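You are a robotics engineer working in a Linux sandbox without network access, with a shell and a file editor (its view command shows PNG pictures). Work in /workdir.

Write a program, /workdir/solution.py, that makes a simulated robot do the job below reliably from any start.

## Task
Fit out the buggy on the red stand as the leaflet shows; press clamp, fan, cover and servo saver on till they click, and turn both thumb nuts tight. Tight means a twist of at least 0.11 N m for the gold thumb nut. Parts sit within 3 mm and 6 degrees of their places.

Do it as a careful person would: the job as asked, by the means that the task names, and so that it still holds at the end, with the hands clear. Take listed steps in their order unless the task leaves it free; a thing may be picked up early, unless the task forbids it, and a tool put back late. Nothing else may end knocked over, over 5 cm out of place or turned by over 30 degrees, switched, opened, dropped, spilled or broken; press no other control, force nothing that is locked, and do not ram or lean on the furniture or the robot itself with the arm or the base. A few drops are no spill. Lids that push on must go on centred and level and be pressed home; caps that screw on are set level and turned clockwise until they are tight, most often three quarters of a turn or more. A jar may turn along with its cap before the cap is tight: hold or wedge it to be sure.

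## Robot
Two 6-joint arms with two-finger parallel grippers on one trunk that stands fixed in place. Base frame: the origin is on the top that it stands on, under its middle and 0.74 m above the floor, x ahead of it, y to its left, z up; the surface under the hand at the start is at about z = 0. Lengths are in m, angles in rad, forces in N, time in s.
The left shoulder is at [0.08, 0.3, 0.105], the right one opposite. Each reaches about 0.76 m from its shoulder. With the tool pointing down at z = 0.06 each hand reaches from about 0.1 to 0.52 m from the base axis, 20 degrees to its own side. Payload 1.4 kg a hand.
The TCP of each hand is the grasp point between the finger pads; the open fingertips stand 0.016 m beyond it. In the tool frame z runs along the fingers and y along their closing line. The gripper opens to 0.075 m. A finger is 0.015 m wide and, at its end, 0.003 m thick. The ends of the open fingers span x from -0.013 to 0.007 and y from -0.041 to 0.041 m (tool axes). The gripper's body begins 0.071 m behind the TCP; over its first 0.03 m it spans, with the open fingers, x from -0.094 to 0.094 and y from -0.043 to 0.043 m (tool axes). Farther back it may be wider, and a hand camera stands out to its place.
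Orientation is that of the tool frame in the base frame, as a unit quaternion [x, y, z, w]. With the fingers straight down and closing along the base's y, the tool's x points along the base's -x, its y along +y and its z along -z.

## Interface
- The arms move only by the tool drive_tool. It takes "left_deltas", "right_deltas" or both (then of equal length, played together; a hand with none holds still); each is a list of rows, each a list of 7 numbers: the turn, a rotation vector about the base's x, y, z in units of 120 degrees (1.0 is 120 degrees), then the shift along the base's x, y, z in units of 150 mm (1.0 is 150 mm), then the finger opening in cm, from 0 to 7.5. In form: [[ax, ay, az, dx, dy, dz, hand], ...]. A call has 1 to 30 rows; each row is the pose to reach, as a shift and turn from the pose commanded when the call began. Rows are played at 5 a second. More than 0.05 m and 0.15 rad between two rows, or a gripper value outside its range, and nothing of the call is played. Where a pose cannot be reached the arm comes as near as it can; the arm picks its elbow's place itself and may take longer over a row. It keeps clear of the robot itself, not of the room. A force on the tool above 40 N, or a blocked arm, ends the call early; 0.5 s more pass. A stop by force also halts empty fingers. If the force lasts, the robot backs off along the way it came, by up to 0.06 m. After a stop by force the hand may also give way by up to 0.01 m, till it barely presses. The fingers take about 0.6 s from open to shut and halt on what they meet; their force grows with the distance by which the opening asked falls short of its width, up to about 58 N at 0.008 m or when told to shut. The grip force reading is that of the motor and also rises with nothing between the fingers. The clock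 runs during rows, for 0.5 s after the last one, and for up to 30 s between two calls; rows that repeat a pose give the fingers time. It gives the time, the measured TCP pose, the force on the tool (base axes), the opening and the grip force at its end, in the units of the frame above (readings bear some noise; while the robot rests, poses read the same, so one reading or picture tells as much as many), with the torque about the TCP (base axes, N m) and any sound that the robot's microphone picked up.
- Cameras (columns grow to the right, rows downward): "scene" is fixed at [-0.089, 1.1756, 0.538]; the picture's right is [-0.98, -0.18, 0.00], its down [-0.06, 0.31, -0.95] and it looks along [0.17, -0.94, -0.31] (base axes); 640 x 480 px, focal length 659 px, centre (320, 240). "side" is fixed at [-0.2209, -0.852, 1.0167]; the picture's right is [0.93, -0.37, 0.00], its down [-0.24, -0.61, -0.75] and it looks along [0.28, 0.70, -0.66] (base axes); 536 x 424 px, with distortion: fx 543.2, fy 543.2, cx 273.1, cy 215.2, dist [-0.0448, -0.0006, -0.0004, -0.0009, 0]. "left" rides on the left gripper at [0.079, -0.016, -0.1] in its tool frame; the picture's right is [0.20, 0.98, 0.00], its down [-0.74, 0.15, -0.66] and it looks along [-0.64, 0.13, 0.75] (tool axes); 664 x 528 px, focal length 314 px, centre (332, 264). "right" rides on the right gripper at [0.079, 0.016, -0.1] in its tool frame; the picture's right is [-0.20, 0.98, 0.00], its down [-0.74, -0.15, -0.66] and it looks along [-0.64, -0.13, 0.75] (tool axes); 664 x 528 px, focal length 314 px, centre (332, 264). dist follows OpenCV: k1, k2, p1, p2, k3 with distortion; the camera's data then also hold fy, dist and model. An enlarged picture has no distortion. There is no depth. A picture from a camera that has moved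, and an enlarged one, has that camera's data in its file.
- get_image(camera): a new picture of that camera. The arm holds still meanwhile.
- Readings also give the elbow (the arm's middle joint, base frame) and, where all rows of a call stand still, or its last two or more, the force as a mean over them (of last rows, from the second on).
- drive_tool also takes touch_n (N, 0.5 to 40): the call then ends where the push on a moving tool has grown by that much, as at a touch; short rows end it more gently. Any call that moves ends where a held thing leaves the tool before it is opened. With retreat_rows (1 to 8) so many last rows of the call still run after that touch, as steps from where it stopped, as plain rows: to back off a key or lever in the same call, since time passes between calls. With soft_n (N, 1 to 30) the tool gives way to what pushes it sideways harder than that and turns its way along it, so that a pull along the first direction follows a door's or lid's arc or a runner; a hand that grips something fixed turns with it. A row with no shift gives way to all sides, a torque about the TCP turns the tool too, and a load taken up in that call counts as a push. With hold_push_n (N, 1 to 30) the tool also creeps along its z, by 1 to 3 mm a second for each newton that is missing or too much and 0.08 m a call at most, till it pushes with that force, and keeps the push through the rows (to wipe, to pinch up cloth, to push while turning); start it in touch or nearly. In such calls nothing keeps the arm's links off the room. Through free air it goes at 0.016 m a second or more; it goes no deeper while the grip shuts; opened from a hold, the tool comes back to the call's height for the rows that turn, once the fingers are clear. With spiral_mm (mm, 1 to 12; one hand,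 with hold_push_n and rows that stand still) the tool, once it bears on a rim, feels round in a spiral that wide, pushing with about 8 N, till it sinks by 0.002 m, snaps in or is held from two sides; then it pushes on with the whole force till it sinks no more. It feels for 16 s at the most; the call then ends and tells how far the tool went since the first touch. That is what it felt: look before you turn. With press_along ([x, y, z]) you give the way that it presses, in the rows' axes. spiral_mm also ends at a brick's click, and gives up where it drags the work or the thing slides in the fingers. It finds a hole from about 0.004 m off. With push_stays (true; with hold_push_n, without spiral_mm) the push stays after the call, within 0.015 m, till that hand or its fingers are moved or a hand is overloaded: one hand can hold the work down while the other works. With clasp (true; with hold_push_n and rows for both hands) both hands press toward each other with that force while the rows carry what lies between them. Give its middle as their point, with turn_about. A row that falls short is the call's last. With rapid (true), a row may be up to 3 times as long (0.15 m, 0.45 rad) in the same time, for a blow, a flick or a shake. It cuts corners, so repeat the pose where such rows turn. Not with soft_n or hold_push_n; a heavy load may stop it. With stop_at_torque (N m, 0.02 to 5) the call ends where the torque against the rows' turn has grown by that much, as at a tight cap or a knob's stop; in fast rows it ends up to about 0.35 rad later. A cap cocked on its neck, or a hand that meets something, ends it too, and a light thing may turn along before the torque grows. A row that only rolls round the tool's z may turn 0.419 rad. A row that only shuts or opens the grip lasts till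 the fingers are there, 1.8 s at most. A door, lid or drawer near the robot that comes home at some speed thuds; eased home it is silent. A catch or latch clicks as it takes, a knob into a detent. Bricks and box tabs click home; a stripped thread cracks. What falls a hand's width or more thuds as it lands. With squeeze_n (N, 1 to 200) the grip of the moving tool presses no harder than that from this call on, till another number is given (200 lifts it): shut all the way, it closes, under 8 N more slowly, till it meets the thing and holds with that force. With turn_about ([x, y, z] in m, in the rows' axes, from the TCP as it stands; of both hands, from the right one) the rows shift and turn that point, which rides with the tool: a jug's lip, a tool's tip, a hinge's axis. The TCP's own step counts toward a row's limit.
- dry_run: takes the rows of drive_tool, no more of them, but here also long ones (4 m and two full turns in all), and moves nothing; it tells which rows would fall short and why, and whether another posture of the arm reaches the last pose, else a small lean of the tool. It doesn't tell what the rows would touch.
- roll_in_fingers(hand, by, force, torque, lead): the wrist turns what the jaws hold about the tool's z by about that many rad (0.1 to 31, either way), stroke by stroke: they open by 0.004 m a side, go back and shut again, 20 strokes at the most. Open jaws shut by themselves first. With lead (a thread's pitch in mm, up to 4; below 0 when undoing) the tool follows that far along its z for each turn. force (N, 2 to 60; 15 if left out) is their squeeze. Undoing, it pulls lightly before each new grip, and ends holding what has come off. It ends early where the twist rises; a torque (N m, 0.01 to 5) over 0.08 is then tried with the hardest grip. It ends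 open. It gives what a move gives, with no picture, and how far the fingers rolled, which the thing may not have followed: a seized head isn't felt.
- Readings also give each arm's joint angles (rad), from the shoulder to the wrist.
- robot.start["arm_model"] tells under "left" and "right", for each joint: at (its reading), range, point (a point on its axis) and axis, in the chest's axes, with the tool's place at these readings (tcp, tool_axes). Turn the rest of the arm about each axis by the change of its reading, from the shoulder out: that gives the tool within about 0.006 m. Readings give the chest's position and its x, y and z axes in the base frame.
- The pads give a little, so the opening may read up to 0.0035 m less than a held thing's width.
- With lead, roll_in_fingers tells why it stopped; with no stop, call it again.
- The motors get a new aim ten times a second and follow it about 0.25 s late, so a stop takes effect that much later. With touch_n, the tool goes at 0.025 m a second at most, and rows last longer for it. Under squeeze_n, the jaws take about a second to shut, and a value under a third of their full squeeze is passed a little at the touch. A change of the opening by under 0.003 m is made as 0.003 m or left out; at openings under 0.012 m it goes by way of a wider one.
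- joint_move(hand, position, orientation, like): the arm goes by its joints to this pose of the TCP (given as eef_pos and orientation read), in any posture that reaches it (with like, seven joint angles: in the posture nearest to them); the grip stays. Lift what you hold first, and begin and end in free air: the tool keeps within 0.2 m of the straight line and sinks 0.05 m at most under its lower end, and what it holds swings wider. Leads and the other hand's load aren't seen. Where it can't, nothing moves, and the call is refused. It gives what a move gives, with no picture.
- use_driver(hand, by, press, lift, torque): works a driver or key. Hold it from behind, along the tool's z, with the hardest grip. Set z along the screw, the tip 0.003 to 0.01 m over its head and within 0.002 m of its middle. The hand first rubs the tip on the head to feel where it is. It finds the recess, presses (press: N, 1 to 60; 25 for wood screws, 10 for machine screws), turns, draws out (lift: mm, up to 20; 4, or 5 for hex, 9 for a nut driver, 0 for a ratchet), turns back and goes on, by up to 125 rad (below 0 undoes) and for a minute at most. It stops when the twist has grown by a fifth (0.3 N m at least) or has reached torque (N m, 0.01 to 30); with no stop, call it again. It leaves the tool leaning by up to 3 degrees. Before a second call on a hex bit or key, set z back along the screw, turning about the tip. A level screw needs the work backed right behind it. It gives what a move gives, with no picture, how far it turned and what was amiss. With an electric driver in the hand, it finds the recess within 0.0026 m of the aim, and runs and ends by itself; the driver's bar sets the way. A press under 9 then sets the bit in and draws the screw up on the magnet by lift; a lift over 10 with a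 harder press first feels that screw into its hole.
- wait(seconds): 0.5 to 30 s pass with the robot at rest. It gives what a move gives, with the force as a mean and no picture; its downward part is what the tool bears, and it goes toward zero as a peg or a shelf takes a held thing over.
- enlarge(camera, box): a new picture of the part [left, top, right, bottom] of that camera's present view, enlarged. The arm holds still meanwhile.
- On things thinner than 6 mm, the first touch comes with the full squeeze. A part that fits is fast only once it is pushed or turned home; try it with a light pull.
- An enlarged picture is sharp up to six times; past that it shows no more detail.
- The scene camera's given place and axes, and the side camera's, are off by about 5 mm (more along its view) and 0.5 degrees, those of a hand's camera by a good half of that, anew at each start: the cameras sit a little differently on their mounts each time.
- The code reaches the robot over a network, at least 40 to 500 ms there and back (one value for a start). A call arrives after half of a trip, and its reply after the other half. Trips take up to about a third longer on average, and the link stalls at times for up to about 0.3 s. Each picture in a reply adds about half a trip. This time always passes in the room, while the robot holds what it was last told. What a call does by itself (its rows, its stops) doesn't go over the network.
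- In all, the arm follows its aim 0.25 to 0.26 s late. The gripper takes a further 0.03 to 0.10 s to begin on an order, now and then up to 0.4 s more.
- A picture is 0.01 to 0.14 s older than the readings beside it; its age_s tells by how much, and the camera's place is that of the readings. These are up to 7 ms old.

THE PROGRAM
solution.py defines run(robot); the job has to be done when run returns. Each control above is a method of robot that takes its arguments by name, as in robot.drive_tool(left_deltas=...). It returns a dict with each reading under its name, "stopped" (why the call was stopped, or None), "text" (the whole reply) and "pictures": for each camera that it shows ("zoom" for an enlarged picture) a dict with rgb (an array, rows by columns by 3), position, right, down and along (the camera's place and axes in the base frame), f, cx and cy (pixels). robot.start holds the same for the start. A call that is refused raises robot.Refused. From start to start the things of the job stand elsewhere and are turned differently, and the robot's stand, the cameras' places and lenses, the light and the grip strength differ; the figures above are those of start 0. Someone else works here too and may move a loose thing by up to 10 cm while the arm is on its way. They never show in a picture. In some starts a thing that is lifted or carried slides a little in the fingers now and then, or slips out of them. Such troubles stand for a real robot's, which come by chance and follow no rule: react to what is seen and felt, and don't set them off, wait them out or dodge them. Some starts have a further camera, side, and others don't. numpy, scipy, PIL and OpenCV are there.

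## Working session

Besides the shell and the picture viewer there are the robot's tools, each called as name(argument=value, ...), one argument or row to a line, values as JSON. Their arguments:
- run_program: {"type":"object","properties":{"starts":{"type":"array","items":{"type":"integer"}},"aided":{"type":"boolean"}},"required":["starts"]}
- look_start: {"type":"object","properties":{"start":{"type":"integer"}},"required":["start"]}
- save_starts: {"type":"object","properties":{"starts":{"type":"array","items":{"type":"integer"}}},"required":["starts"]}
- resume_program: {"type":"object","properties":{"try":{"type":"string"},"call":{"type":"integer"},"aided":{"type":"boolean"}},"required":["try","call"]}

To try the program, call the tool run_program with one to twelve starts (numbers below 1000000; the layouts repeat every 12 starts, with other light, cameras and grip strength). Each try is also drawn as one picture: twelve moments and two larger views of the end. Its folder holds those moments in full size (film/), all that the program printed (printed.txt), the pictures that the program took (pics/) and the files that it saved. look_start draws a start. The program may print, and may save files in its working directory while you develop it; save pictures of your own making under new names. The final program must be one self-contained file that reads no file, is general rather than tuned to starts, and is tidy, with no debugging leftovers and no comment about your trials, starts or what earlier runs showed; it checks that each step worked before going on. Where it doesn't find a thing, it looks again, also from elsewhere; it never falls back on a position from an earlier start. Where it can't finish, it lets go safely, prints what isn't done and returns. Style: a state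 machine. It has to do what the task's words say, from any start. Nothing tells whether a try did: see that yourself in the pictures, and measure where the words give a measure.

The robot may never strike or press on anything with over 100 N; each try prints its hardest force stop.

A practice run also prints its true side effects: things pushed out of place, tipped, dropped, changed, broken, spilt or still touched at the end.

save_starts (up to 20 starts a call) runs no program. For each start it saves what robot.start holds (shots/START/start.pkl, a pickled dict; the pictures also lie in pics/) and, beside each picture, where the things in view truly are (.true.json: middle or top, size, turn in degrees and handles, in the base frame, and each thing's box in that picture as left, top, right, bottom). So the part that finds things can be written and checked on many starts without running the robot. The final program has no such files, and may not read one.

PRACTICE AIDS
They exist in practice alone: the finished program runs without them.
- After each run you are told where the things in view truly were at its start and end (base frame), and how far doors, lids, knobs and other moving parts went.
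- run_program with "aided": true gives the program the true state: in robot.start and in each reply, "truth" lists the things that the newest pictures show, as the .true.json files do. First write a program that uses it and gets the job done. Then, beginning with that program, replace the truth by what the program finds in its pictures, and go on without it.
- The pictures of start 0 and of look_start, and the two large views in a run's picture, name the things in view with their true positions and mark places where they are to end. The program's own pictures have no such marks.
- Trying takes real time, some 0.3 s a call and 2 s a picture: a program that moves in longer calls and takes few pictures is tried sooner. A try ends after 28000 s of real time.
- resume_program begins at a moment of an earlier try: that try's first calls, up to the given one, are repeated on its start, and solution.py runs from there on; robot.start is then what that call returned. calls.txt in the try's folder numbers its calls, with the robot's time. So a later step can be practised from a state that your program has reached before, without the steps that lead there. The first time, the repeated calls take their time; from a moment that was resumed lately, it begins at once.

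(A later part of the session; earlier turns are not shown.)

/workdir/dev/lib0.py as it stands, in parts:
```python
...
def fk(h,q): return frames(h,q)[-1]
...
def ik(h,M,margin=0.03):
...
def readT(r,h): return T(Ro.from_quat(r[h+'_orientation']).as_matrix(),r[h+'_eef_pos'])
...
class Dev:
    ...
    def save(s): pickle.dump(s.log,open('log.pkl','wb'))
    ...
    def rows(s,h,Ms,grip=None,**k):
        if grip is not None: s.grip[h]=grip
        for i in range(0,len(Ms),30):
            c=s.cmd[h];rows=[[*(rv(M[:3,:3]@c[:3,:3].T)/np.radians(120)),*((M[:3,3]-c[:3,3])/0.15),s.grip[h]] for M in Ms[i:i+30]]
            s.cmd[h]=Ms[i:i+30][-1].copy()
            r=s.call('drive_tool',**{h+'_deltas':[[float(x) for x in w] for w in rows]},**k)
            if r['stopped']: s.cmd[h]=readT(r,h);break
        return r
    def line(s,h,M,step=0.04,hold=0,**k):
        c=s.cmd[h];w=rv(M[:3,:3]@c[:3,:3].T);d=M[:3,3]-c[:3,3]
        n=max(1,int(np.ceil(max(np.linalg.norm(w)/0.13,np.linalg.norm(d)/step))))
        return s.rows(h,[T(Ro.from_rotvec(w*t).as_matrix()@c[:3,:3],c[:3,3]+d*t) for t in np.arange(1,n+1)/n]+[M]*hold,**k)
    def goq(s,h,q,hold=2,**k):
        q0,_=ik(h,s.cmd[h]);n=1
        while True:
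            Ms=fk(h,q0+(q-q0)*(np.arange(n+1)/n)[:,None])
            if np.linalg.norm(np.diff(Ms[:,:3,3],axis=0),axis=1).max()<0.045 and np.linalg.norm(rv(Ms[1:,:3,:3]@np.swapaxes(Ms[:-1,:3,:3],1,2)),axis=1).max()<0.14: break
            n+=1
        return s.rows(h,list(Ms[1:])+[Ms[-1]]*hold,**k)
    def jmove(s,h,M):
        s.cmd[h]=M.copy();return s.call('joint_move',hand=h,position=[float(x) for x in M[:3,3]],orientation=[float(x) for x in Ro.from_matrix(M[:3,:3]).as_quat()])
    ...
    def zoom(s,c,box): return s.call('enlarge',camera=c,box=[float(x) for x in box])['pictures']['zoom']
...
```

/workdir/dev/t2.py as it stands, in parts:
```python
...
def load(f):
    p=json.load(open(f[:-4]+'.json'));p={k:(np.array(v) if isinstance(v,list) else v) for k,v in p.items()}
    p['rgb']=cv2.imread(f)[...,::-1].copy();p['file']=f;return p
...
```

```bash
cd /workdir; cat dev/b3.py dev/h1.py dev/e2.py dev/e3.py dev/mont.py dev/b2.py; cat solution.py; python -c "
import pickle;print(pickle.load(open('dev/c6.pkl','rb')))" | head -c 3000
```

```text
from t2 import *
P=dict(z0=43,zt=47.55,w=1.8,bx=-35.6,bsx=48.4,bsy=136.6,ex=32.4,ey=-17,esx=35.5,esy=35.5,ry=31,rsx=37.5,rsy=25.5,sy=76,ssx=41.3,ssy=21.5,zs=51.6,zb=49.8,py=80,pd=8.2,pz=68,sd=5,sz=79,
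 my=-69,mx0=7,mx1=55,mw=18,mz=45,wx0=17,wx1=45,wy0=19,wy1=21.5,wz=59,kx0=0,kx1=2.5,kw=12,kz=53,fx0=57,fx1=60,fy0=9,fy1=21,fz=70,
 px0=23,px1=26.5,pw=6,psz=70,rx0=63.5,rx1=66,rlx0=63.5,rlx1=66,ry0=88,ry1=-45,rz=49,lx0=66.5,lx1=70.5,ly=45,lz=47,stx=68,sty=88,stz0=30,stz=40,
 plx=66,ply=90,qx=40,qy=99,nx=33,ny=118,ex2=22,ey2=150,wd=74,wi=75,wo=99,gx=20,gy0=113,gy1=149,gz=72,hx=21,hy0=113,hy1=148,hz=78,jx=13,jy=94,jz=78,
 tfy=133,try_=-126,tx0=18,tx1=40,tz1=106,tx2=36,tz2=111,tz3=100,bux=35,buy0=148,buy1=168,buz0=40,buz1=52,spx0=66,spx1=72,spy=-101,spz=63,spd=54,ax=66,aw0=17,aw1=10,az0=43,az1=47,hbx=74,hbw=7,hbz=70,stpx=22,stpy=104,stpz=58,ox=0)
def buggy(p,corners=False):
    g=type('o',(),p);z0=g.z0
    s=tray('black',g.bx,0,g.bsx,g.bsy,(z0,g.zb),g.w)+tray('black',g.ex,g.ey,g.esx,g.esy,(z0,g.zt),g.w)+tray('black',g.ex,g.ry,g.rsx,g.rsy,(z0,g.zt),g.w)+tray('black',g.ex,g.sy,g.ssx,g.ssy,(z0,g.zs),g.w)
    for k in(-1,1):
        s+=[disc('blue',2,g.pd,z0,g.pz,(g.bx,k*g.py)),disc('white',2,g.sd,g.pz,g.sz,(g.bx,k*g.py)),block('blue',(g.wx0,g.wx1),(g.my+k*g.wy0,g.my+k*g.wy1),(z0,g.wz)),block('blue',(g.fx0,g.fx1),(g.my+k*g.fy0,g.my+k*g.fy1),(z0,g.fz)),block('blue',(g.ex+k*g.px0,g.ex+k*g.px1),(g.sy-g.pw,g.sy+g.pw),(z0,g.psz))]
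    s+=[block('blue',(g.mx0,g.mx1),(g.my-g.mw,g.my+g.mw),(z0,g.mz)),block('blue',(g.kx0,g.kx1),(g.my-g.kw,g.my+g.kw),(z0,g.kz)),block('black',(g.rx0,g.rx1),(g.ry1,g.ry0),(z0,g.rz)),block('black',(-g.rlx0,-g.rlx1),(-g.ry0,g.ry0),(z0,g.rz))]
    s+=mirrored([block('stand',(g.lx0,g.lx1),2*g.ly,(g.stz-1,g.lz))])+[block('stand',2*g.stx,2*g.sty,(g.stz0,g.stz))]
    s+=[prism('plate',[(a*x,b*y) for x,y in[(g.plx,g.ply),(g.qx,g.qy)] for a in(-1,1) for b in(-1,1)],2,40,z0)]
    s+=mirrored([prism('plate',[(a*x,y) for x,y in[(g.qx,g.qy),(g.nx,g.ny),(g.ex2,g.ey2)] for a in(-1,1)],2,40,z0)],1)
    s+=mirrored([disc('black',0,g.wd,g.wi,g.wo,(y,62)) for y in(-130,130)])
    s+=[block('black',2*g.gx,(g.gy0,g.gy1),(z0,g.gz)),block('black',2*g.hx,(-g.hy0,-g.hy1),(z0,g.hz)),block('black',2*g.jx,(-g.hy0,-g.jy),(z0,g.jz)),block('black',2*g.bux,(g.buy0,g.buy1),(g.buz0,g.buz1)),disc('white',0,g.spd,g.spx0,g.spx1,(g.spy,g.spz))]
    for y,z in((g.tfy,g.gz),(g.try_,g.hz)): s+=mirrored([prism('blue',[(0,z),(g.tx0,z),(g.tx1,g.tz1),(g.tx2,g.tz2),(0,g.tz3)],1,y,y+3)])
    s+=mirrored(mirrored([prism('black',[(20,130-g.aw0),(20,130+g.aw0),(g.ax,130+g.aw1),(g.ax,130-g.aw1)],2,g.az0,g.az1),block('black',(g.ax,g.hbx),(130-g.hbw,130+g.hbw),(g.az0,g.hbz))],1)+[disc('black',2,6,z0,g.stpz,(g.stpx,g.stpy))])
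    r=mirrored([rod('any',(36,y,106),(55,y,50),17) for y in(141,-134)]+[rod('any',(22,104,55),(72,118,55),3)]+[rod('any',(20,y,z),(72,y,z),4) for y in(130,-130) for z in(58,70)])+[rod('any',(13,-101,63),(66,-101,63),4),rod('any',(-22,104,55),(22,104,55),4)]
    return mk(s,corners,r)
if __name__=='__main__':
    from h1 import handshape
    HP={'z0': 16.0, 'z1': -10.61, 'z2': -53.44, 'z3': -60.0, 'f0': 6.0, 'f3': 6.87, 'b0': -4.6, 'b1': -29.89, 'b2': -64.79, 'i0': 0.0, 'i3': 3.64, 'o0': 3.09, 'o1': 7.7, 'o2': 25.18, 'o3': 25.15}
    hs=handshape(HP,75)
    if os.path.exists('dev/c6.pkl'):
        P2,W=pickle.load(open('dev/c6.pkl','rb'));P.update(P2)
    else: W=None
    exec(sys.argv[1] if len(sys.argv)>1 else '')
    _,W4=pickle.load(open('dev/c4.pkl','rb'));W4=dict(W4);data=[]
    for s in shots('runs/004_start3'):
        if s['n'] in W4: data.append(dict(views=[View(p) for p in s['pics']],where=W4[s['n']],others=[(hs,inv(camera_mount(s['cam'])))]))
    for run,cam,w in pickle.load(open('dev/c5.pkl','rb')):
        s=[s for s in shots('runs/'+run) if s['cam']==cam][0];data.append(dict(views=[View(p) for p in s['pics']],where=w,spread=[.005]*3+[.01]*3))
    if W: 
        for d,w in zip(data,W): d['where']=w
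    bundle(buggy,P,[k for k in P if k not in('z0','py','ox')],data,iters=5,reaches=(9,5) if W is None else (5,3))
    pickle.dump((P,[d['where'] for d in data]),open('dev/c6.pkl','wb'))
    sh=buggy(P)
    mont([draw(bright(data[i]['views'][k].rgb,1.5),data[i]['views'][k],sh,data[i]['where'],s=1.5) for i,k in [(3,1),(-6,2),(-5,1),(-1,0)]],'pics/a.png',2,960)
from t2 import *
P=dict(z0=16,z1=-11,z2=-52,z3=-60,f0=6.5,f3=7.5,b0=-6,b1=-30,b2=-72,i0=0,i3=3.5,o0=2.5,o1=6.2,o2=23.5,o3=23.5)
def handshape(p,opening,corners=False):
    g=type('o',(),p);L=lambda a,b,z:a+(b-a)*(g.z0-z)/(g.z0-g.z3)
    lev=[(g.z0,g.b0,g.o0),(g.z1,g.b1,g.o1),(g.z2,g.b2,g.o2),(g.z3,-90,g.o3)]
    ring=[[(x,opening/2+y,z) for x in(L(g.f0,g.f3,z),b) for y in(L(g.i0,g.i3,z),o)] for z,b,o in lev]
    s=mirrored([('hand',np.array(ring[i]+ring[i+1])) for i in range(3)],1)
    r=[block('any',(-94,9),opening+50,(-71,-60.1)),block('any',(-94,9),90,(-95,-71))]
    return mk(s,corners,r)
if __name__=='__main__':
    data=[]
    for i in range(12):
        for h in HANDS: data.append(dict(views=[View(load(f'shots/{i}/pics/000_{h}.png'))],h=h,op=75))
    for s in shots('runs/005_start1'):
        if s['cam']=='left': data.append(dict(views=[View(p) for p in s['pics']],h='left',op=s['last']['left_opening']*1000))
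    for s in shots('runs/004_start3')[::3]: data.append(dict(views=[View(p) for p in s['pics']],h=s['cam'],op=75))
    free=[k for k in P if k not in('z0','i0','z3')]
    for d in data:
        d['guess']=inv(camera_mount(d['h']));d['where']=best_shift(d['views'][0],handshape(P,d['op']),d['guess'],reach=16)[0]
    sp=np.array([.003]*3+[.006]*3)
    for it in range(8):
        H=np.eye(len(free))/3.**2;g=np.zeros(len(free));sc=[]
        for d in data:
            sh=handshape(P,d['op']);dC=[(handshape({**P,k:P[k]+.01},d['op'],True)-sh.corners)/.01 for k in free]
            f=Fit(d['views'],sh,d['guess'],sp,(),(12,6,3) if it<3 else (5,3),start=d['where']);d['where']=f.where;sc.append(f.score);d['fit']=f
            A=np.vstack([np.c_[o.slopes(f.where),np.array([((c[sh.edges[o.edge,0]]*(1-o.t)+c[sh.edges[o.edge,1]]*o.t)*o.slopes(f.where)[:,:3]).sum(1) for c in dC]).T] for o,_,_ in f.matches])
            b=np.concatenate([m for _,m,_ in f.matches]);w=np.concatenate([w for *_,w in f.matches])*.4
            M=A.T@(A*w[:,None]);v=A.T@(w*b);Pr=np.diag(1/sp**2);v[:6]-=Pr@step_of(inv(d['guess'])@f.where)
            K=np.linalg.inv(M[:6,:6]+Pr);H+=M[6:,6:]-M[6:,:6]@K@M[:6,6:];g+=v[6:]-M[6:,:6]@K@v[:6]
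        dx=np.linalg.solve(H,g)
        for k,x in zip(free,dx): P[k]+=np.clip(1.4*x,-1.5,1.5)
        print(np.mean(sc).round(2),np.abs(dx).max().round(2))
    print({k:round(float(v),2) for k,v in P.items()})
    E=np.array([step_of(inv(d['guess'])@d['where']) for d in data])*1000
    print(E[:24].mean(0),E[:24].std(0));print(E[24:].round(1))
    mont([draw(bright(d['views'][k].rgb),d['views'][k],handshape(P,d['op']),d['where']) for d,k in [(data[1],0),(data[25],0),(data[26],0),(data[25],1),(data[27],1),(data[-1],1)]],'pics/a.png',3,640)
from e1 import *
from scipy.optimize import least_squares
P,W=pickle.load(open('dev/c4.pkl','rb'));W=dict(W);B=flat(.32,.045)
np.set_printoptions(formatter={'float':lambda x:f'{x:6.1f}'},linewidth=190)
for h in HANDS:
    S=[s for s in shots('runs/004_start3') if s['n'] in W and s['cam']==h]
    Q=np.array([readq(s['last'],h) for s in S]);C=np.array([B@inv(W[s['n']]) for s in S]);G=np.array([grav(h,q) for q in Q])
    def res(x,full=False):
        q=Q+x[:6]+G*x[12:18]
        e=step_of(inv(nudge(x[18:24])@forward(h,q)@camera_mount(h)@nudge(x[6:12]))@C)
        if full: return e
        return np.r_[(e/([.001]*3+[.004]*3)).ravel(),x/sd]
    for name,sd in [('off+mount',[.05]*6+[.003]*3+[.005]*3+[1e-6]*12),('+big mount',[.05]*6+[.01]*3+[.1]*3+[1e-6]*12),('+grav',[.05]*6+[.003]*3+[.005]*3+[.01]*6+[1e-6]*6),('+base',[.05]*6+[.003]*3+[.005]*3+[.01]*6+[.003]*3+[.02]*3)]:
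        sd=np.array(sd);r=least_squares(res,np.zeros(24),x_scale=sd);e=res(r.x,True)
        print(h,name,'rms',np.sqrt((e**2).mean(0))*1000);print('   ',r.x*1000)
from e1 import *
P,W=pickle.load(open('dev/c4.pkl','rb'));W=dict(W);B=flat(.32,.045)
np.set_printoptions(formatter={'float':lambda x:f'{x:6.1f}'},linewidth=190)
for s in shots('runs/004_start3'):
    if s['n'] not in W: continue
    h=s['cam'];q=readq(s['last'],h);Tr=forward(h,q);Tt=B@inv(W[s['n']])@inv(camera_mount(h))
    e=step_of(inv(Tr)@Tt);L=rot(2,-q[0])@Tr[:3,:3]
    print(h[0],np.degrees(q).round().astype(int),'tool',e*1000,'arm-plane',L@e[:3]*1000,L@e[3:]*1000)
import cv2,numpy as np,sys,os
def mont(files,out,cols=3,w=640):
    ims=[]
    for f in files:
        im=cv2.imread(f) if isinstance(f,str) else f
        h=int(w*0.795);s=min(w/im.shape[1],h/im.shape[0]);im=cv2.resize(im,None,fx=s,fy=s,interpolation=cv2.INTER_AREA if s<1 else cv2.INTER_CUBIC)
        c=np.zeros((h,w,3),np.uint8);c[:im.shape[0],:im.shape[1]]=im[:h,:w]
        if isinstance(f,str): cv2.putText(c,os.path.basename(f)[:-4],(3,14),0,0.5,(0,255,255),1)
        ims.append(c)
    while len(ims)%cols: ims.append(np.zeros_like(ims[0]))
    cv2.imwrite(out,np.vstack([np.hstack(ims[i:i+cols]) for i in range(0,len(ims),cols)]))
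if __name__=='__main__':
    mont(sys.argv[3:],'/workdir/pics/a.png',int(sys.argv[1]),int(sys.argv[2]))
from b1 import *
def register(V,sh,g,others=()):
    best=None;c=[]
    for a in np.arange(-3,3.1)*2.5*DEG:
        m=apply(g,sh.middle);c.append(best_shift(V[0],sh,pose(turn(unit(m)*a))@g,others,reach=55))
    c.sort(key=lambda x:-x[1])
    for w,sc in c[:3]:
        f=Fit(V,sh,w,[.01]*3+[.05]*3,others,reaches=(14,8,4,3))
        if best is None or f.score>best.score: best=f
        if f.score>.7: break
    return best
if __name__=='__main__':
    S=shots('runs/004_start3');B=flat(.32,.045);sh=chassis(P);data=[]
    for s in S:
        V=[View(p) for p in s['pics']];g=inv(camT(s['pics'][0]))@B
        f=register(V,sh,g);print(round(f.score,2),end=' ')
        if f.score>.6: data.append(dict(views=V,where=f.where,s=s))
    bundle(chassis,P,[k for k in P if k not in('z0','py','bx')],data,iters=5,reaches=(5,3))
    pickle.dump((P,[(d['s']['n'],d['where']) for d in data]),open('dev/c4.pkl','wb'))
    sh=chassis(P)
    mont([draw(bright(d['s']['pics'][1]['rgb'],1.5),d['views'][1],sh,d['where'],s=1.5) for d in [data[i] for i in (3,5,7,16)]],'pics/a.png',2,960)
import sys; sys.path.insert(0,'/workdir/dev')
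from lib0 import *
def run(robot):
    d=Dev(robot);h='left'
    try:
        q0=np.array([-0.6,0.45,1.3,1.2,0.1,0.3]);d.jmove(h,fk(h,q0))
        f=open('out.txt','w')
        def rec(tag,q):
            qr=d.q(h);pe=np.linalg.solve(jac(h,q0),np.r_[readT(d.r,h)[:3,3]-fk(h,q0)[:3,3],rv(readT(d.r,h)[:3,:3]@fk(h,q0)[:3,:3].T)])
            print(tag,'cmd',((q-q0)*1000).round(0)[0],'q',((qr-q0)*1000).round(0),'F',d.r[h+'_force'],d.r['clock'],file=f)
        rec('j',q0)
        for a in list(range(4,33,4))+list(range(28,-33,-4))+[0]:
            q=q0+a*.001;d.rows(h,[fk(h,q)]*2);rec('s',q)
        d.call('wait',seconds=3);rec('wait',q)
        d.call('wait',seconds=10);rec('wait',q)
        for rep in range(3):
            q=q0+.06*(-1)**rep;d.goq(h,q);rec('far',q)
            d.rows(h,[fk(h,q0+a*.001) for a in [-30,-30,24,24,-19,-19,15,15,-12,-12,10,10,-8,-8,6,6,-4,-4,0,0]]);rec('dither',q0)
    finally: d.save()
({'z0': 43, 'zt': 47.528135390721424, 'w': 1.9725312648561202, 'bx': -35.83612908142591, 'bsx': 48.37227125445949, 'bsy': 136.25616183168313, 'ex': 32.1452877255766, 'ey': -16.9332166577661, 'esx': 35.283549540051716, 'esy': 35.25851088736866, 'ry': 31.06010438432944, 'rsx': 37.25795066867899, 'rsy': 25.28097167266101, 'sy': 76.05208936287377, 'ssx': 41.096949330126556, 'ssy': 21.289080191148745, 'zs': 51.64084369316836, 'zb': 50.116233419918295, 'py': 80, 'pd': 8.337884683174458, 'pz': 66.44827057573045, 'sd': 5.146326444705013, 'sz': 78.06982496379915, 'my': -67.98580519988118, 'mx0': 6.327633793545199, 'mx1': 53.67878372892908, 'mw': 17.746870030442537, 'mz': 44.534222783184774, 'wx0': 16.397707606380923, 'wx1': 43.89354807806468, 'wy0': 18.599206993222293, 'wy1': 21.80029200372978, 'wz': 59.417183107473974, 'kx0': -0.6873880213850356, 'kx1': 0.7932742991751587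, 'kw': 11.689930020513673, 'kz': 53.511751763644, 'fx0': 55.7746910402187, 'fx1': 58.29794287260979, 'fy0': 8.38056001817959, 'fy1': 20.5983407556745, 'fz': 69.41098227274878, 'px0': 22.77859068063511, 'px1': 27.734540265982748, 'pw': 5.683164929517996, 'psz': 67.62972374253455, 'rx0': 63.78555975464693, 'rx1': 65.89815543030706, 'rlx0': 63.25901583355534, 'rlx1': 65.86235147571813, 'ry0': 87.56116505508543, 'ry1': -43.49202551340065, 'rz': 47.917255428133366, 'lx0': 65.94101754594304, 'lx1': 71.0421195044994, 'ly': 45.00895320584343, 'lz': 48.16308670351723, 'stx': 69.82699831386608, 'sty': 87.48475431999671, 'stz0': 32.07303573206079, 'stz': 41.09419060182539, 'plx': 65.79643781641735, 'ply': 89.72856730851791, 'qx': 39.94403400895198, 'qy': 97.99367509847461, 'nx': 32.15999822386819, 'ny': 117.79772742120012, 'ex2': 19.781242532699235, 'ey2': 149.57279629489477, 'wd': 70.44426224063372, 'wi': 74.3903974213157, 'wo': 99.0496946203467, 'gx': 20.535491400484474, 'gy0': 113.80336773903129, 'gy1': 149.1479300990454, 'gz': 70.2471920794142, 'hx': 21.7102426237005, 'hy0': 113.37542682217399, 'hy1': 146.86229977501642, 'hz': 75.85391555389792, 'jx': 12.416406845913022, 'jy': 95.023550708907, 'jz': 78.72876130168363, 'tfy': 131.7091708597, 'try_': -125.39731899919288, 'tx0': 16.667037544474447, 'tx1': 37.87797643377394, 'tz1': 106.21336233965782, 'tx2': 35.30851811114882, 'tz2': 111.64305859708269, 'tz3': 101.12364741778504, 'bux': 35.55480677087397, 'buy0': 146.86442369002899, 'buy1': 167.3778289755193, 'buz0': 40.577628645355105, 'buz1': 50.440233578543015, 'spx0': 66.03771887476078, 'spx1': 70.35738180397068, 'spy': -101.10962855955285, 'spz': 62.50288798707542, 'spd': 55.299386247637266, 'ax': 64.53948626394137, 'aw0': 16.787204709033308, 'aw1': 10.033545543373437, 'az0':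 43.00887719464627, 'az1': 47.45939244833346, 'hbx': 74.01392287691993, 'hbw': 6.163758327841585, 'hbz': 72.48101254581896, 'stpx': 21.988433485404165, 'stpy': 103.78654037419994, 'stpz': 61.601892232090584, 'ox': 0}, [array([[-0.9675951 ,  0.18291112, -0.17407829,  0.02084314],
       [ 0.14506353,  0.96694695,  0.209690
```

View /workdir/pics/layouts.png

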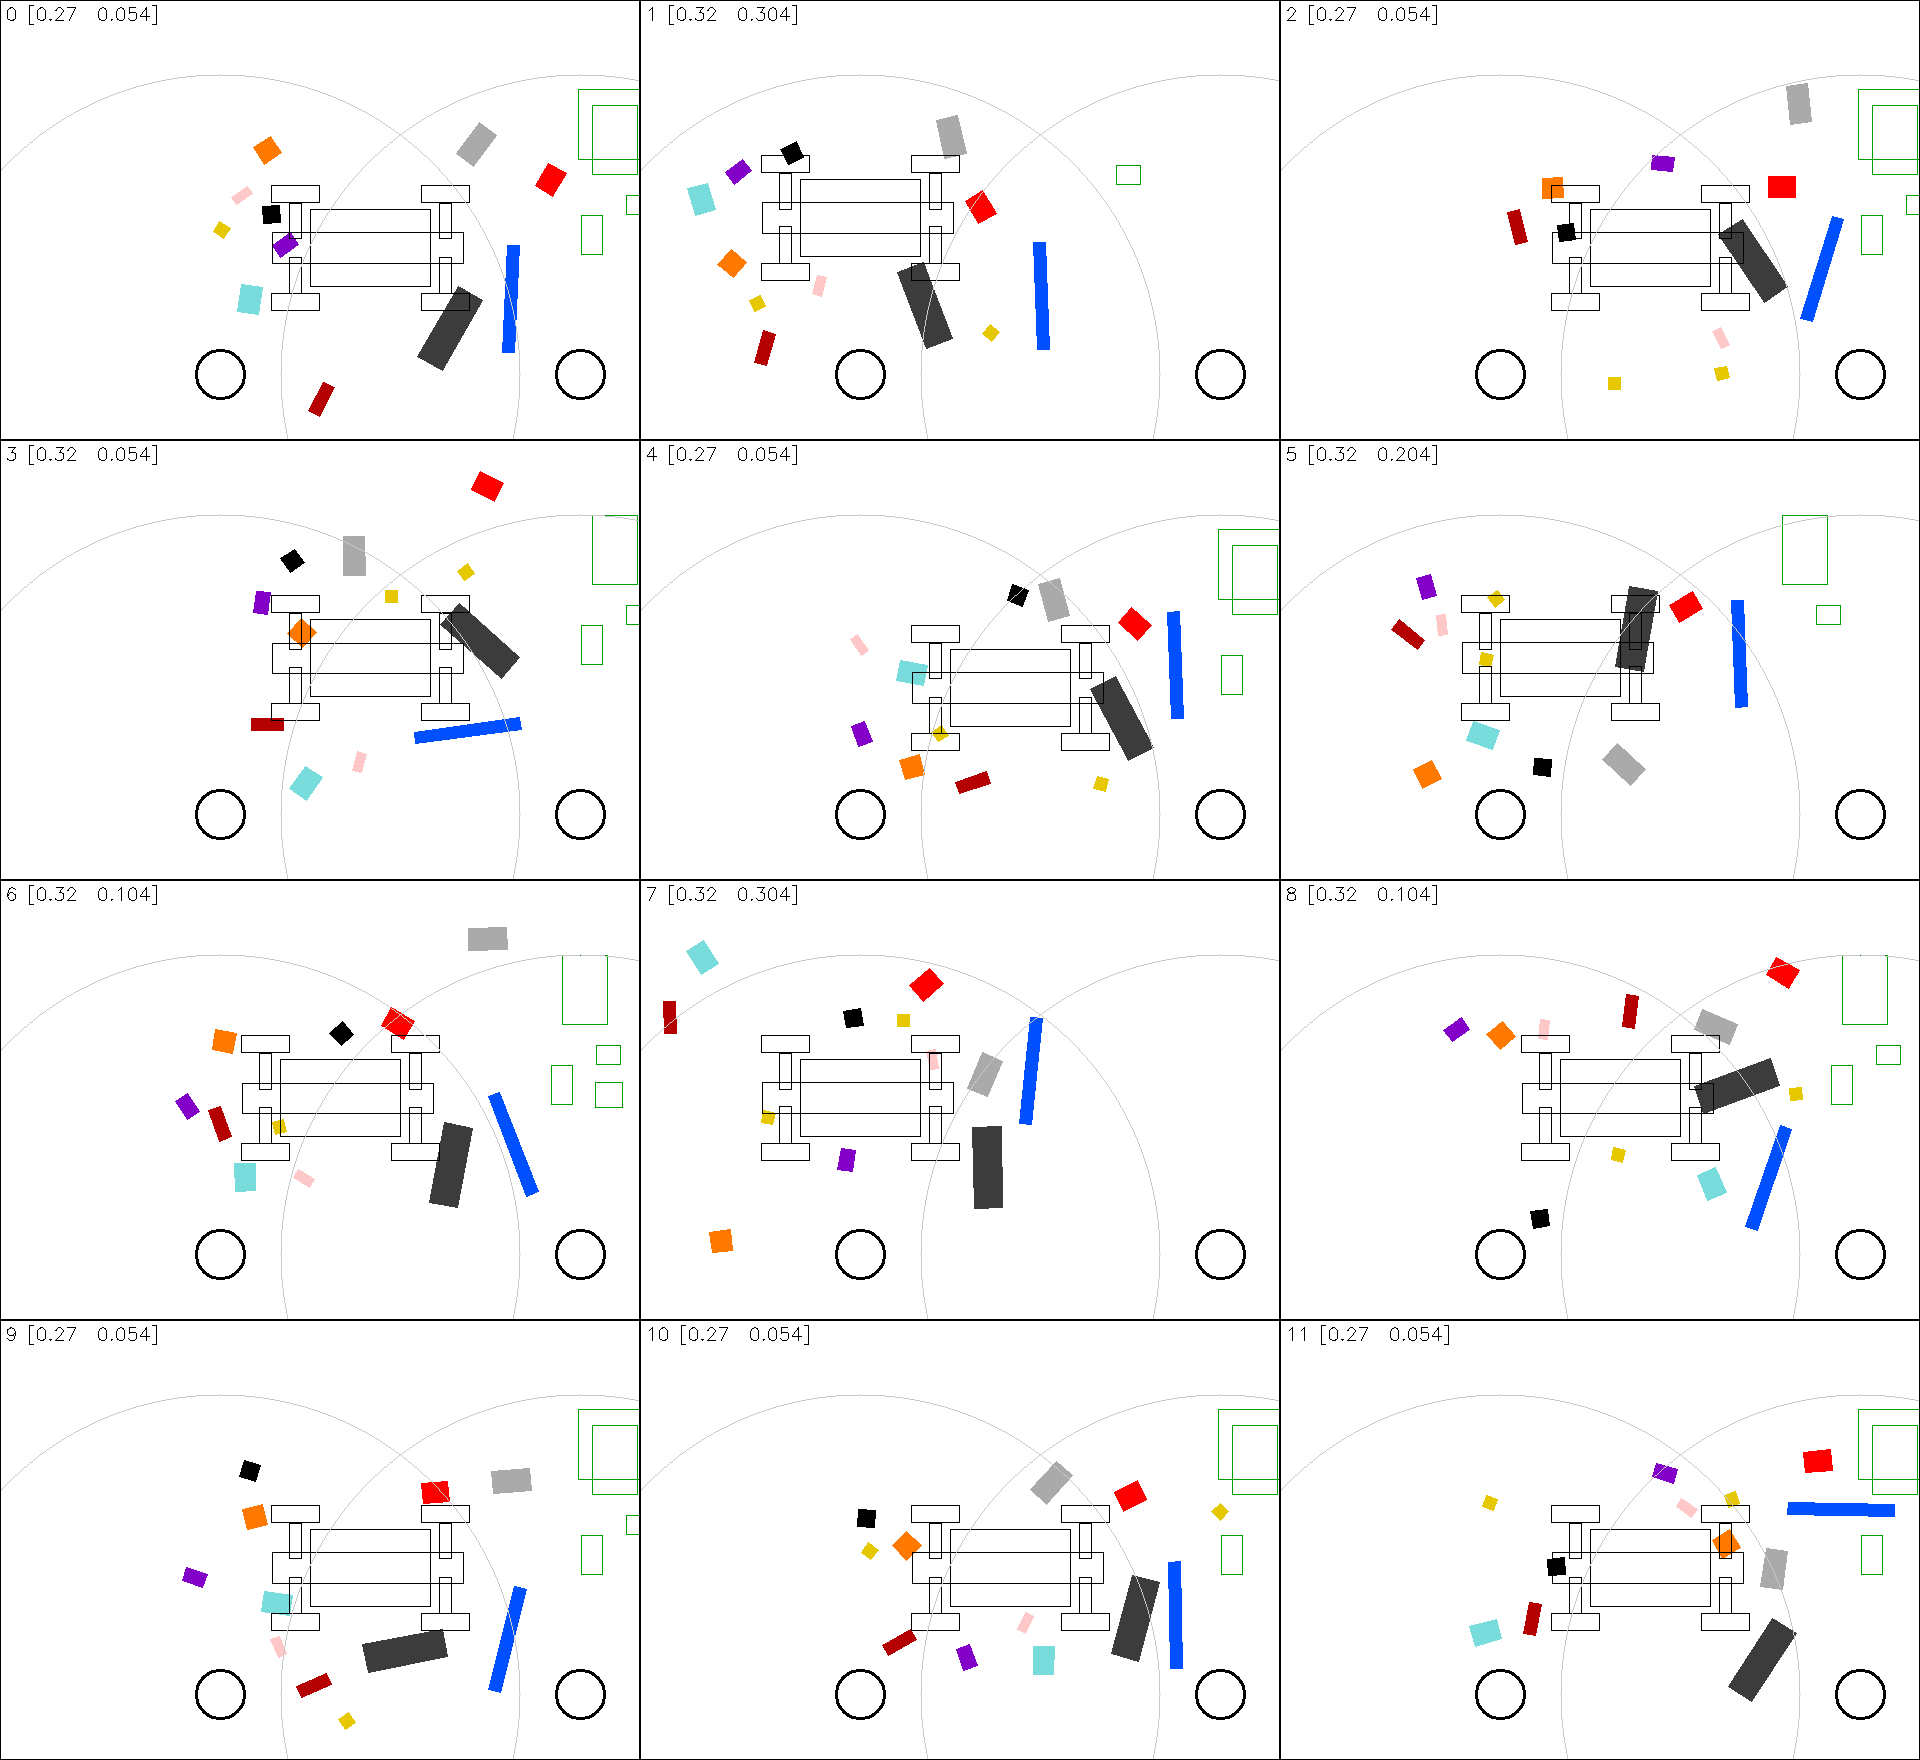

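```bash
cd /workdir; ls runs/002_start3/pics runs/003_start3/pics runs/005_start1/pics; cat dev/layouts.py; python -c "
import json;print(json.dumps(json.load(open('shots/3/pics/000_scene.true.json')))[:3500])"
```

```text
runs/002_start3/pics:
000_left.json
000_left.png
000_right.json
000_right.png
000_scene.json
000_scene.png
000_side.json
000_side.png
001_zoom.json
001_zoom.png
002_zoom.json
002_zoom.png
003_zoom.json
003_zoom.png
004_zoom.json
004_zoom.png
005_zoom.json
005_zoom.png
007_left.json
007_left.png

runs/003_start3/pics:
000_left.json
000_left.png
000_right.json
000_right.png
000_scene.json
000_scene.png
000_side.json
000_side.png

runs/005_start1/pics:
000_left.json
000_left.png
000_right.json
000_right.png
000_scene.json
000_scene.png
000_side.json
000_side.png
005_zoom.json
005_zoom.png
006_zoom.json
006_zoom.png
007_zoom.json
007_zoom.png
008_zoom.json
008_zoom.png
009_zoom.json
009_zoom.png
010_zoom.json
010_zoom.png
013_zoom.json
013_zoom.png
014_left.json
014_left.png
015_zoom.json
015_zoom.png
017_zoom.json
017_zoom.png
018_left.json
018_left.png
019_zoom.json
019_zoom.png
022_zoom.json
022_zoom.png
023_left.json
023_left.png
024_zoom.json
024_zoom.png
027_zoom.json
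027_zoom.png
028_left.json
028_left.png
029_zoom.json
029_zoom.png
import json,cv2,numpy as np,glob,os
cols={'silver':(170,170,170),'orange':(0,120,255),'purple':(200,0,130),'red ban':(0,0,180),'long':(60,60,60),'blue':(255,80,0),'red fin':(0,0,255),'black':(0,0,0),'clear':(220,220,120),'white':(200,200,255),'gold':(0,200,230)}
tiles=[]
for i in range(12):
    th=json.load(open(f'shots/{i}/pics/000_scene.true.json'))['things']
    c=None
    for t in th:
        if t['name']=='buggy chassis': c=np.array(t['centre'][:2])
        if t['name']=='front right buggy wheel' and c is None: c=np.array(t['centre'][:2])-[0.087,0.121]
    if c is None: c=np.array([0.32,0.304])
    S=600;im=np.full((440,640,3),255,np.uint8)
    P=lambda x,y:(int(400-y*S),int(410-x*S))
    def rect(cx,cy,sx,sy,yaw,col,t=-1):
        a=np.radians(yaw);R=np.array([[np.cos(a),-np.sin(a)],[np.sin(a),np.cos(a)]])
        pts=np.array([P(*(R@[u*sx/2,v*sy/2]+[cx,cy])) for u,v in[(1,1),(1,-1),(-1,-1),(-1,1)]])
        cv2.fillPoly(im,[pts],col) if t<0 else cv2.polylines(im,[pts],True,col,t)
    for t in th:
        col=[v for k,v in cols.items() if t['name'].startswith(k)]
        if 'size' in t and t['name']!='buggy chassis':
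            s=t['size']
            if t['tilt']==90: s=[s[0],s[2]]
            rect(t['centre'][0],t['centre'][1],s[0],s[1],t['yaw'],col[0] if col else (0,160,0),-1 if col else 1)
    rect(c[0],c[1]-0.004,0.128,0.2,0,(0,0,0),1);rect(c[0],c[1],0.05,0.318,0,(0,0,0),1)
    for sx in(1,-1):
        for y in (0.121,-0.129): rect(c[0]+sx*0.09,c[1]+y,0.028,0.08,0,(0,0,0),1); rect(c[0]+sx*0.045,c[1]+y,0.06,0.02,0,(0,0,0),1)
    for s in(1,-1):
        cv2.circle(im,P(0.06,0.3*s),int(0.04*S),(0,0,0),2);cv2.circle(im,P(0.06,0.3*s),int(0.5*S),(200,200,200),1)
    cv2.putText(im,f'{i} {c.round(3)}',(5,20),0,0.6,(0,0,0),1)
    cv2.rectangle(im,(0,0),(639,439),(0,0,0),1)
    tiles.append(im)
cv2.imwrite('pics/layouts.png',np.vstack([np.hstack(tiles[3*k:3*k+3]) for k in range(4)]))
{"time_s": 0.0, "things": [{"name": "silver buggy motor", "centre": [0.49, 0.076, 0.018], "size": [0.064, 0.036, 0.036], "yaw": -179.0, "tilt": 0, "foot_top_z": [0.0, 0.036], "box": [324, 158, 352, 195]}, {"name": "orange speed controller", "centre": [0.362, 0.163, 0.012], "size": [0.034, 0.034, 0.023], "yaw": -133.0, "tilt": 0, "foot_top_z": [0.0, 0.023], "box": [263, 214, 275, 225]}, {"name": "purple receiver", "centre": [0.412, 0.23, 0.008], "size": [0.024, 0.036, 0.016], "yaw": -97.0, "tilt": 0, "foot_top_z": [0.0, 0.016], "box": [228, 180, 247, 206]}, {"name": "red banded servo", "centre": [0.209, 0.221, 0.021], "size": [0.02, 0.054, 0.042], "yaw": -179.0, "tilt": 0, "foot_top_z": [0.0, 0.042], "box": [180, 286, 215, 310]}, {"name": "long stick pack", "centre": [0.348, -0.134, 0.012], "size": [0.135, 0.047, 0.024], "yaw": 48.0, "tilt": 0, "foot_top_z": [0.0, 0.024], "box": [399, 253, 468, 330]}, {"name": "blue battery strap", "centre": [0.199, -0.113, 0.007], "size": [0.178, 0.02, 0.014], "yaw": 98.0,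 "tilt": 0, "foot_top_z": [0.0, 0.014], "box": [338, 355, 452, 389]}, {"name": "red finned motor clamp", "centre": [0.606, -0.146, 0.013], "size": [0.044, 0.026, 0.034], "yaw": 64.0, "tilt": 90, "foot_top_z": [0.0, 0.026], "box": [459, 145, 491, 177]}, {"name": "black cooling fan", "centre": [0.482, 0.179, 0.006], "size": [0.028, 0.028, 0.011], "yaw": -144.0, "tilt": 0, "foot_top_z": [0.0, 0.011], "box": [271, 159, 290, 178]}, {"name": "clear receiver cover", "centre": [0.111, 0.157, 0.01], "size": [0.034, 0.046, 0.019], "yaw": 55.0, "tilt": 0, "foot_top_z": [0.0, 0.019], "box": [194, 351, 231, 387]}, {"name": "white servo saver", "centre": [0.146, 0.067, 0.006], "size": [0.032, 0.015, 0.012], "yaw": 165.0, "tilt": 0, "foot_top_z": [0.0, 0.012], "box": [266, 357, 282, 377]}, {"name": "gold thumb nut", "centre": [0.423, 0.015, 0.006], "size": [0.02, 0.02, 0.012], "yaw": 0.0, "tilt": 0, "foot_top_z": [0.0, 0.012], "box": [353, 217, 365, 230]}, {"name": "gold thumb nut", "centre": [0.463, -0.11, 0.006], "size": [0.02, 0.02, 0.012], "yaw": -52.0, "tilt": 0, "foot_top_z": [0.0, 0.012], "box": [431, 218, 442, 230]}, {"name": "boxed shocks", "centre": [0.342, -0.32, 0.011], "size": [0.036, 0.066, 0.022], "yaw": -90.0, "tilt": 0, "foot_top_z": [0.0, 0.022], "box": [528, 303, 562, 350]}, {"name": "club address label", "centre": [0.5, -0.358, 0.075], "size": [0.076, 0.114, 0.0], "yaw": -90.0, "tilt": 0, "foot_top_z": [0.075, 0.076]}, {"name": "front right buggy wheel", "centre": [0.407, 0.175, 0.062], "moves": "turns", "axis": [1.0, 0.0, 0.0], "pivot": [0.407, 0.175, 0.062], "now": -0.0, "shut_open": [0.0, 360.0], "box": [242, 171, 289, 207]}, {"name": "boxed bearings", "centre": [0.392, -0.398, 0.012], "size": [0.04, 0.032, 0.024], "yaw": -90.0, "tilt": 0, "foot_top_z": [0.0, 0.024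]}]}
```

```bash
cd /workdir; python dev/mont.py 2 900 runs/002_start3/pics/00[1-4]_zoom.png; cat runs/002_start3/pics/001_zoom.json | head -c 600; cat runs/002_start3/calls.txt
```

```text
{"position": [-0.0537, -0.0733, 1.0354], "right": [0.3157, -0.9488, 0.0], "down": [-0.8689, -0.2891, -0.4017], "along": [0.3811, 0.1268, -0.9158], "f": 2637.6, "cx": 420.0, "cy": 960.0, "age_s": 0.05}1 0.1 s enlarge
2 0.3 s enlarge
3 0.5 s enlarge
4 0.7 s enlarge
5 0.9 s enlarge
6 1.8 s drive_tool
7 1.9 s get_image
8 2.1 s dry_run
```

View /workdir/pics/a.png

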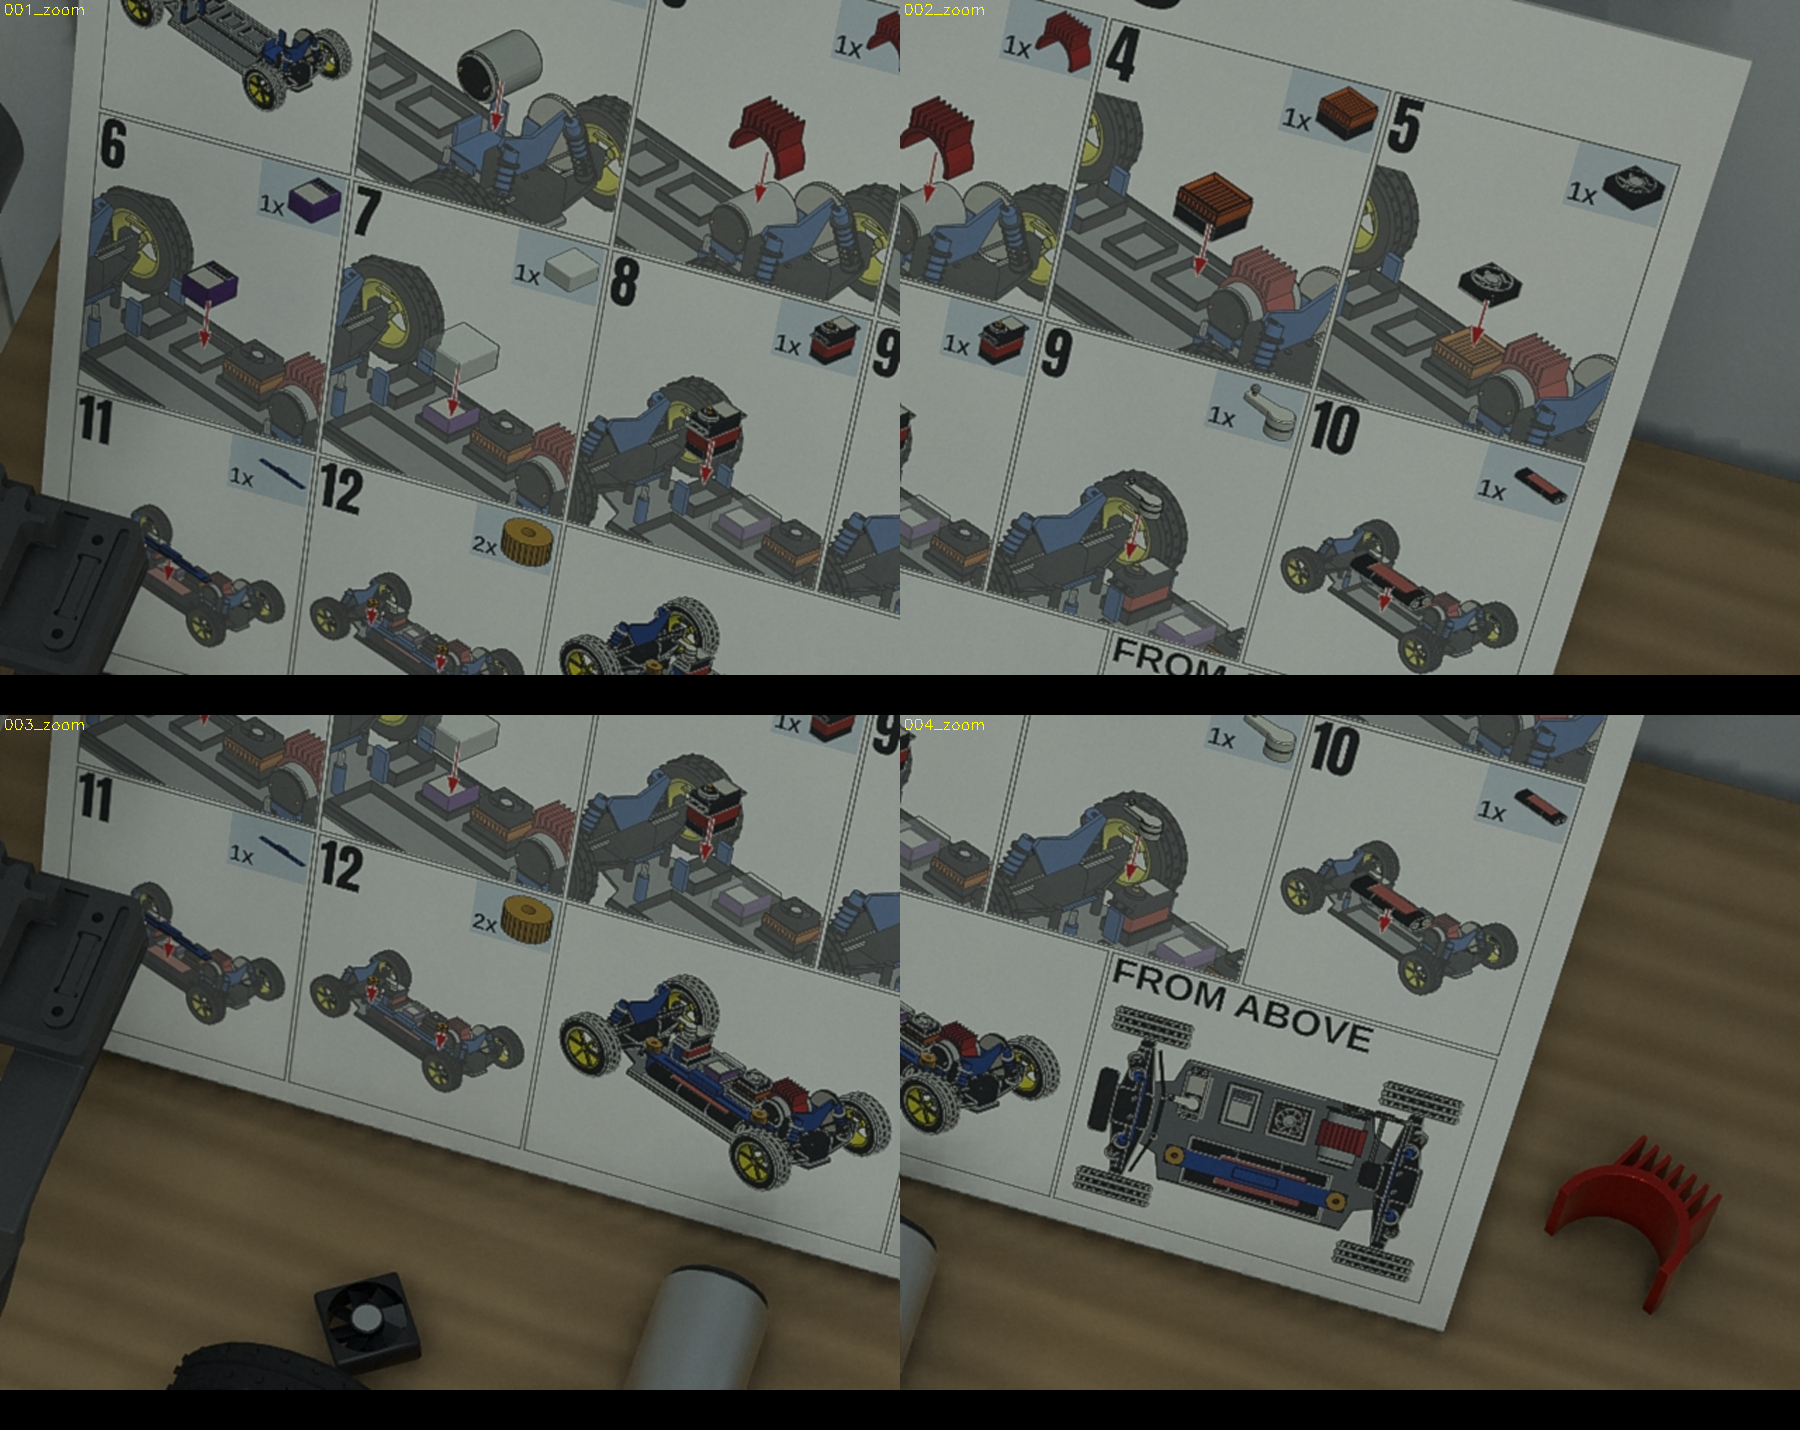

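View /workdir/start0/pics/000_side.png

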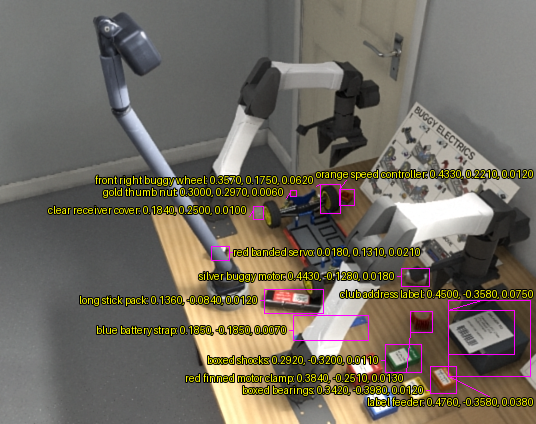

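```bash
cd /workdir; cut -c1-110 runs/006_start3/out.txt
cat > solution.py <<'EOF'
import sys; sys.path.insert(0,'/workdir/dev')
from lib0 import *
def run(robot):
    d=Dev(robot);h='left'
    try:
        for box in [(330,95,410,155),(375,100,455,160),(300,40,380,100),(240,30,320,90),(350,40,430,100),(410,55,490,115)]:
            d.zoom('scene',box)
        q0=np.array([-0.6,0.45,1.3,1.2,0.1,0.3]);d.jmove(h,fk(h,q0));M0=fk(h,q0)
        f=open('out.txt','w');rng=np.random.default_rng(0)
        def rec(tag,q):
            qr=d.q(h);M=readT(d.r,h);N=fk(h,q)
            print(tag,'dq',((qr-q)*1000).round(0),'dp',((M[:3,3]-N[:3,3])*1000).round(1),'F',d.r[h+'_force'],d.r['clock'],file=f)
        A=np.array([.012,.025,.02,.02,.025,.015])
        for rep in range(4):
            q=q0+rng.normal(size=6)*.03;d.goq(h,q);rec('far',q)
            d.rows(h,[fk(h,q0+A*a*(-1)**k) for k,a in enumerate(np.linspace(1,0,10)) for _ in range(2)]);rec('dither2',q0)
        for rep in range(3):
            q=q0+rng.normal(size=6)*.03;d.goq(h,q)
            d.rows(h,[fk(h,q0+1.5*A*a*(-1)**k) for k,a in enumerate(np.linspace(1,0,20))]);rec('dither1',q0)
        for n in (2,5,12):
          for rep in range(4):
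            q=q0+rng.normal(size=6)*.002
            s=np.array([1,1,1,1,1,1.])
            d.goq(h,q-s*2*A,hold=1)
            d.rows(h,[fk(h,q-s*2*A*(1-t)) for t in np.arange(1,n+1)/n]);rec(f'ramp{n}',q)
        for rep in range(4):
            M=M0.copy();M[:3,3]+=rng.normal(size=3)*.001;U=M.copy();U[2,3]+=.02
            d.line(h,U,hold=1);d.line(h,M,step=.005);rec('down',ik(h,M)[0])
    finally: d.save()
EOF
```

```text
j cmd 0.0 q [  0. -15.  11.   1.  -4.  -5.] F [-2.5, 1.2, -0.4] 1.2
s cmd 4.0 q [  0. -10.  11.   1.  -4.  -2.] F [-1.1, 0.4, -0.1] 2.2
s cmd 8.0 q [ 3. -3.  9.  3. -0.  4.] F [-3.4, 1.3, -1.0] 3.5
s cmd 12.0 q [ 8. -1.  9.  3.  3.  7.] F [0.0, 0.4, 0.7] 4.5
s cmd 16.0 q [10.  9. 14. 15.  5.  9.] F [1.0, -0.9, 1.1] 5.5
s cmd 20.0 q [19. 11. 12. 16. 14. 18.] F [-1.0, -0.7, -0.1] 6.5
s cmd 24.0 q [21. 14. 16. 18. 14. 18.] F [-0.3, -1.7, 0.3] 7.6
s cmd 28.0 q [26. 14. 26. 18. 19. 26.] F [0.2, -0.4, 0.7] 8.6
s cmd 32.0 q [28. 21. 32. 25. 19. 26.] F [-0.6, -0.2, 0.2] 9.6
s cmd 28.0 q [28. 21. 33. 23. 22. 26.] F [-1.2, 0.2, 0.2] 10.7
s cmd 24.0 q [24. 19. 28. 23. 21. 26.] F [0.8, -0.3, 0.9] 11.7
s cmd 20.0 q [24. 19. 28. 22. 22. 25.] F [0.2, 0.6, 0.1] 12.7
s cmd 16.0 q [19. 19. 21. 22. 21. 21.] F [1.4, -0.1, 0.4] 14.0
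s cmd 12.0 q [17. 19. 18. 16. 19. 19.] F [-1.2, 1.4, -1.6] 15.0
s cmd 8.0 q [12. 18. 14. 10. 17. 12.] F [-0.5, 1.4, -1.3] 16.0
s cmd 4.0 q [ 8. 16.  9.  8. 17. 12.] F [0.1, 0.4, 0.1] 17.1
s cmd 0.0 q [ 3. 13.  9.  3. 10.  4.] F [0.4, 0.7, 0.6] 18.1
s cmd -4.0 q [ 1. 13. -1.  3. 10.  4.] F [1.4, -0.3, -0.6] 19.1
s cmd -8.0 q [-6.  9. -1.  1. -0. -5.] F [0.9, 0.6, -0.5] 20.1
s cmd -12.0 q [-9.  7. -5. -1. -4. -5.] F [0.1, 0.6, 0.1] 21.2
s cmd -16.0 q [-11.   0. -10.  -8.  -4. -10.] F [0.4, -0.4, -0.4] 22.2
s cmd -20.0 q [-16.  -5.  -8. -13.  -7. -10.] F [1.2, -1.6, -0.1] 23.2
s cmd -24.0 q [-20.  -7. -15. -15. -13. -16.] F [0.5, 0.0, -0.8] 24.3
s cmd -28.0 q [-25. -12. -19. -20. -18. -22.] F [0.8, 0.1, -1.7] 25.3
s cmd -32.0 q [-28. -14. -24. -20. -23. -28.] F [-0.5, 1.3, -1.3] 26.3
s cmd 0.0 q [ -4. -10. -12.  -1.  -9.  -2.] F [0.6, -0.7, 0.8] 27.3
wait cmd 0.0 q [-2. -8. -8. -1. -9. -2.] F [-0.3, -0.4, 1.2] 31.0
wait cmd 0.0 q [-2. -8. -7. -1. -9. -2.] F [-0.8, -0.3, 0.6] 41.6
far cmd 60.0 q [55. 51. 54. 51. 45. 49.] F [0.2, 0.1, 1.2] 43.0
```

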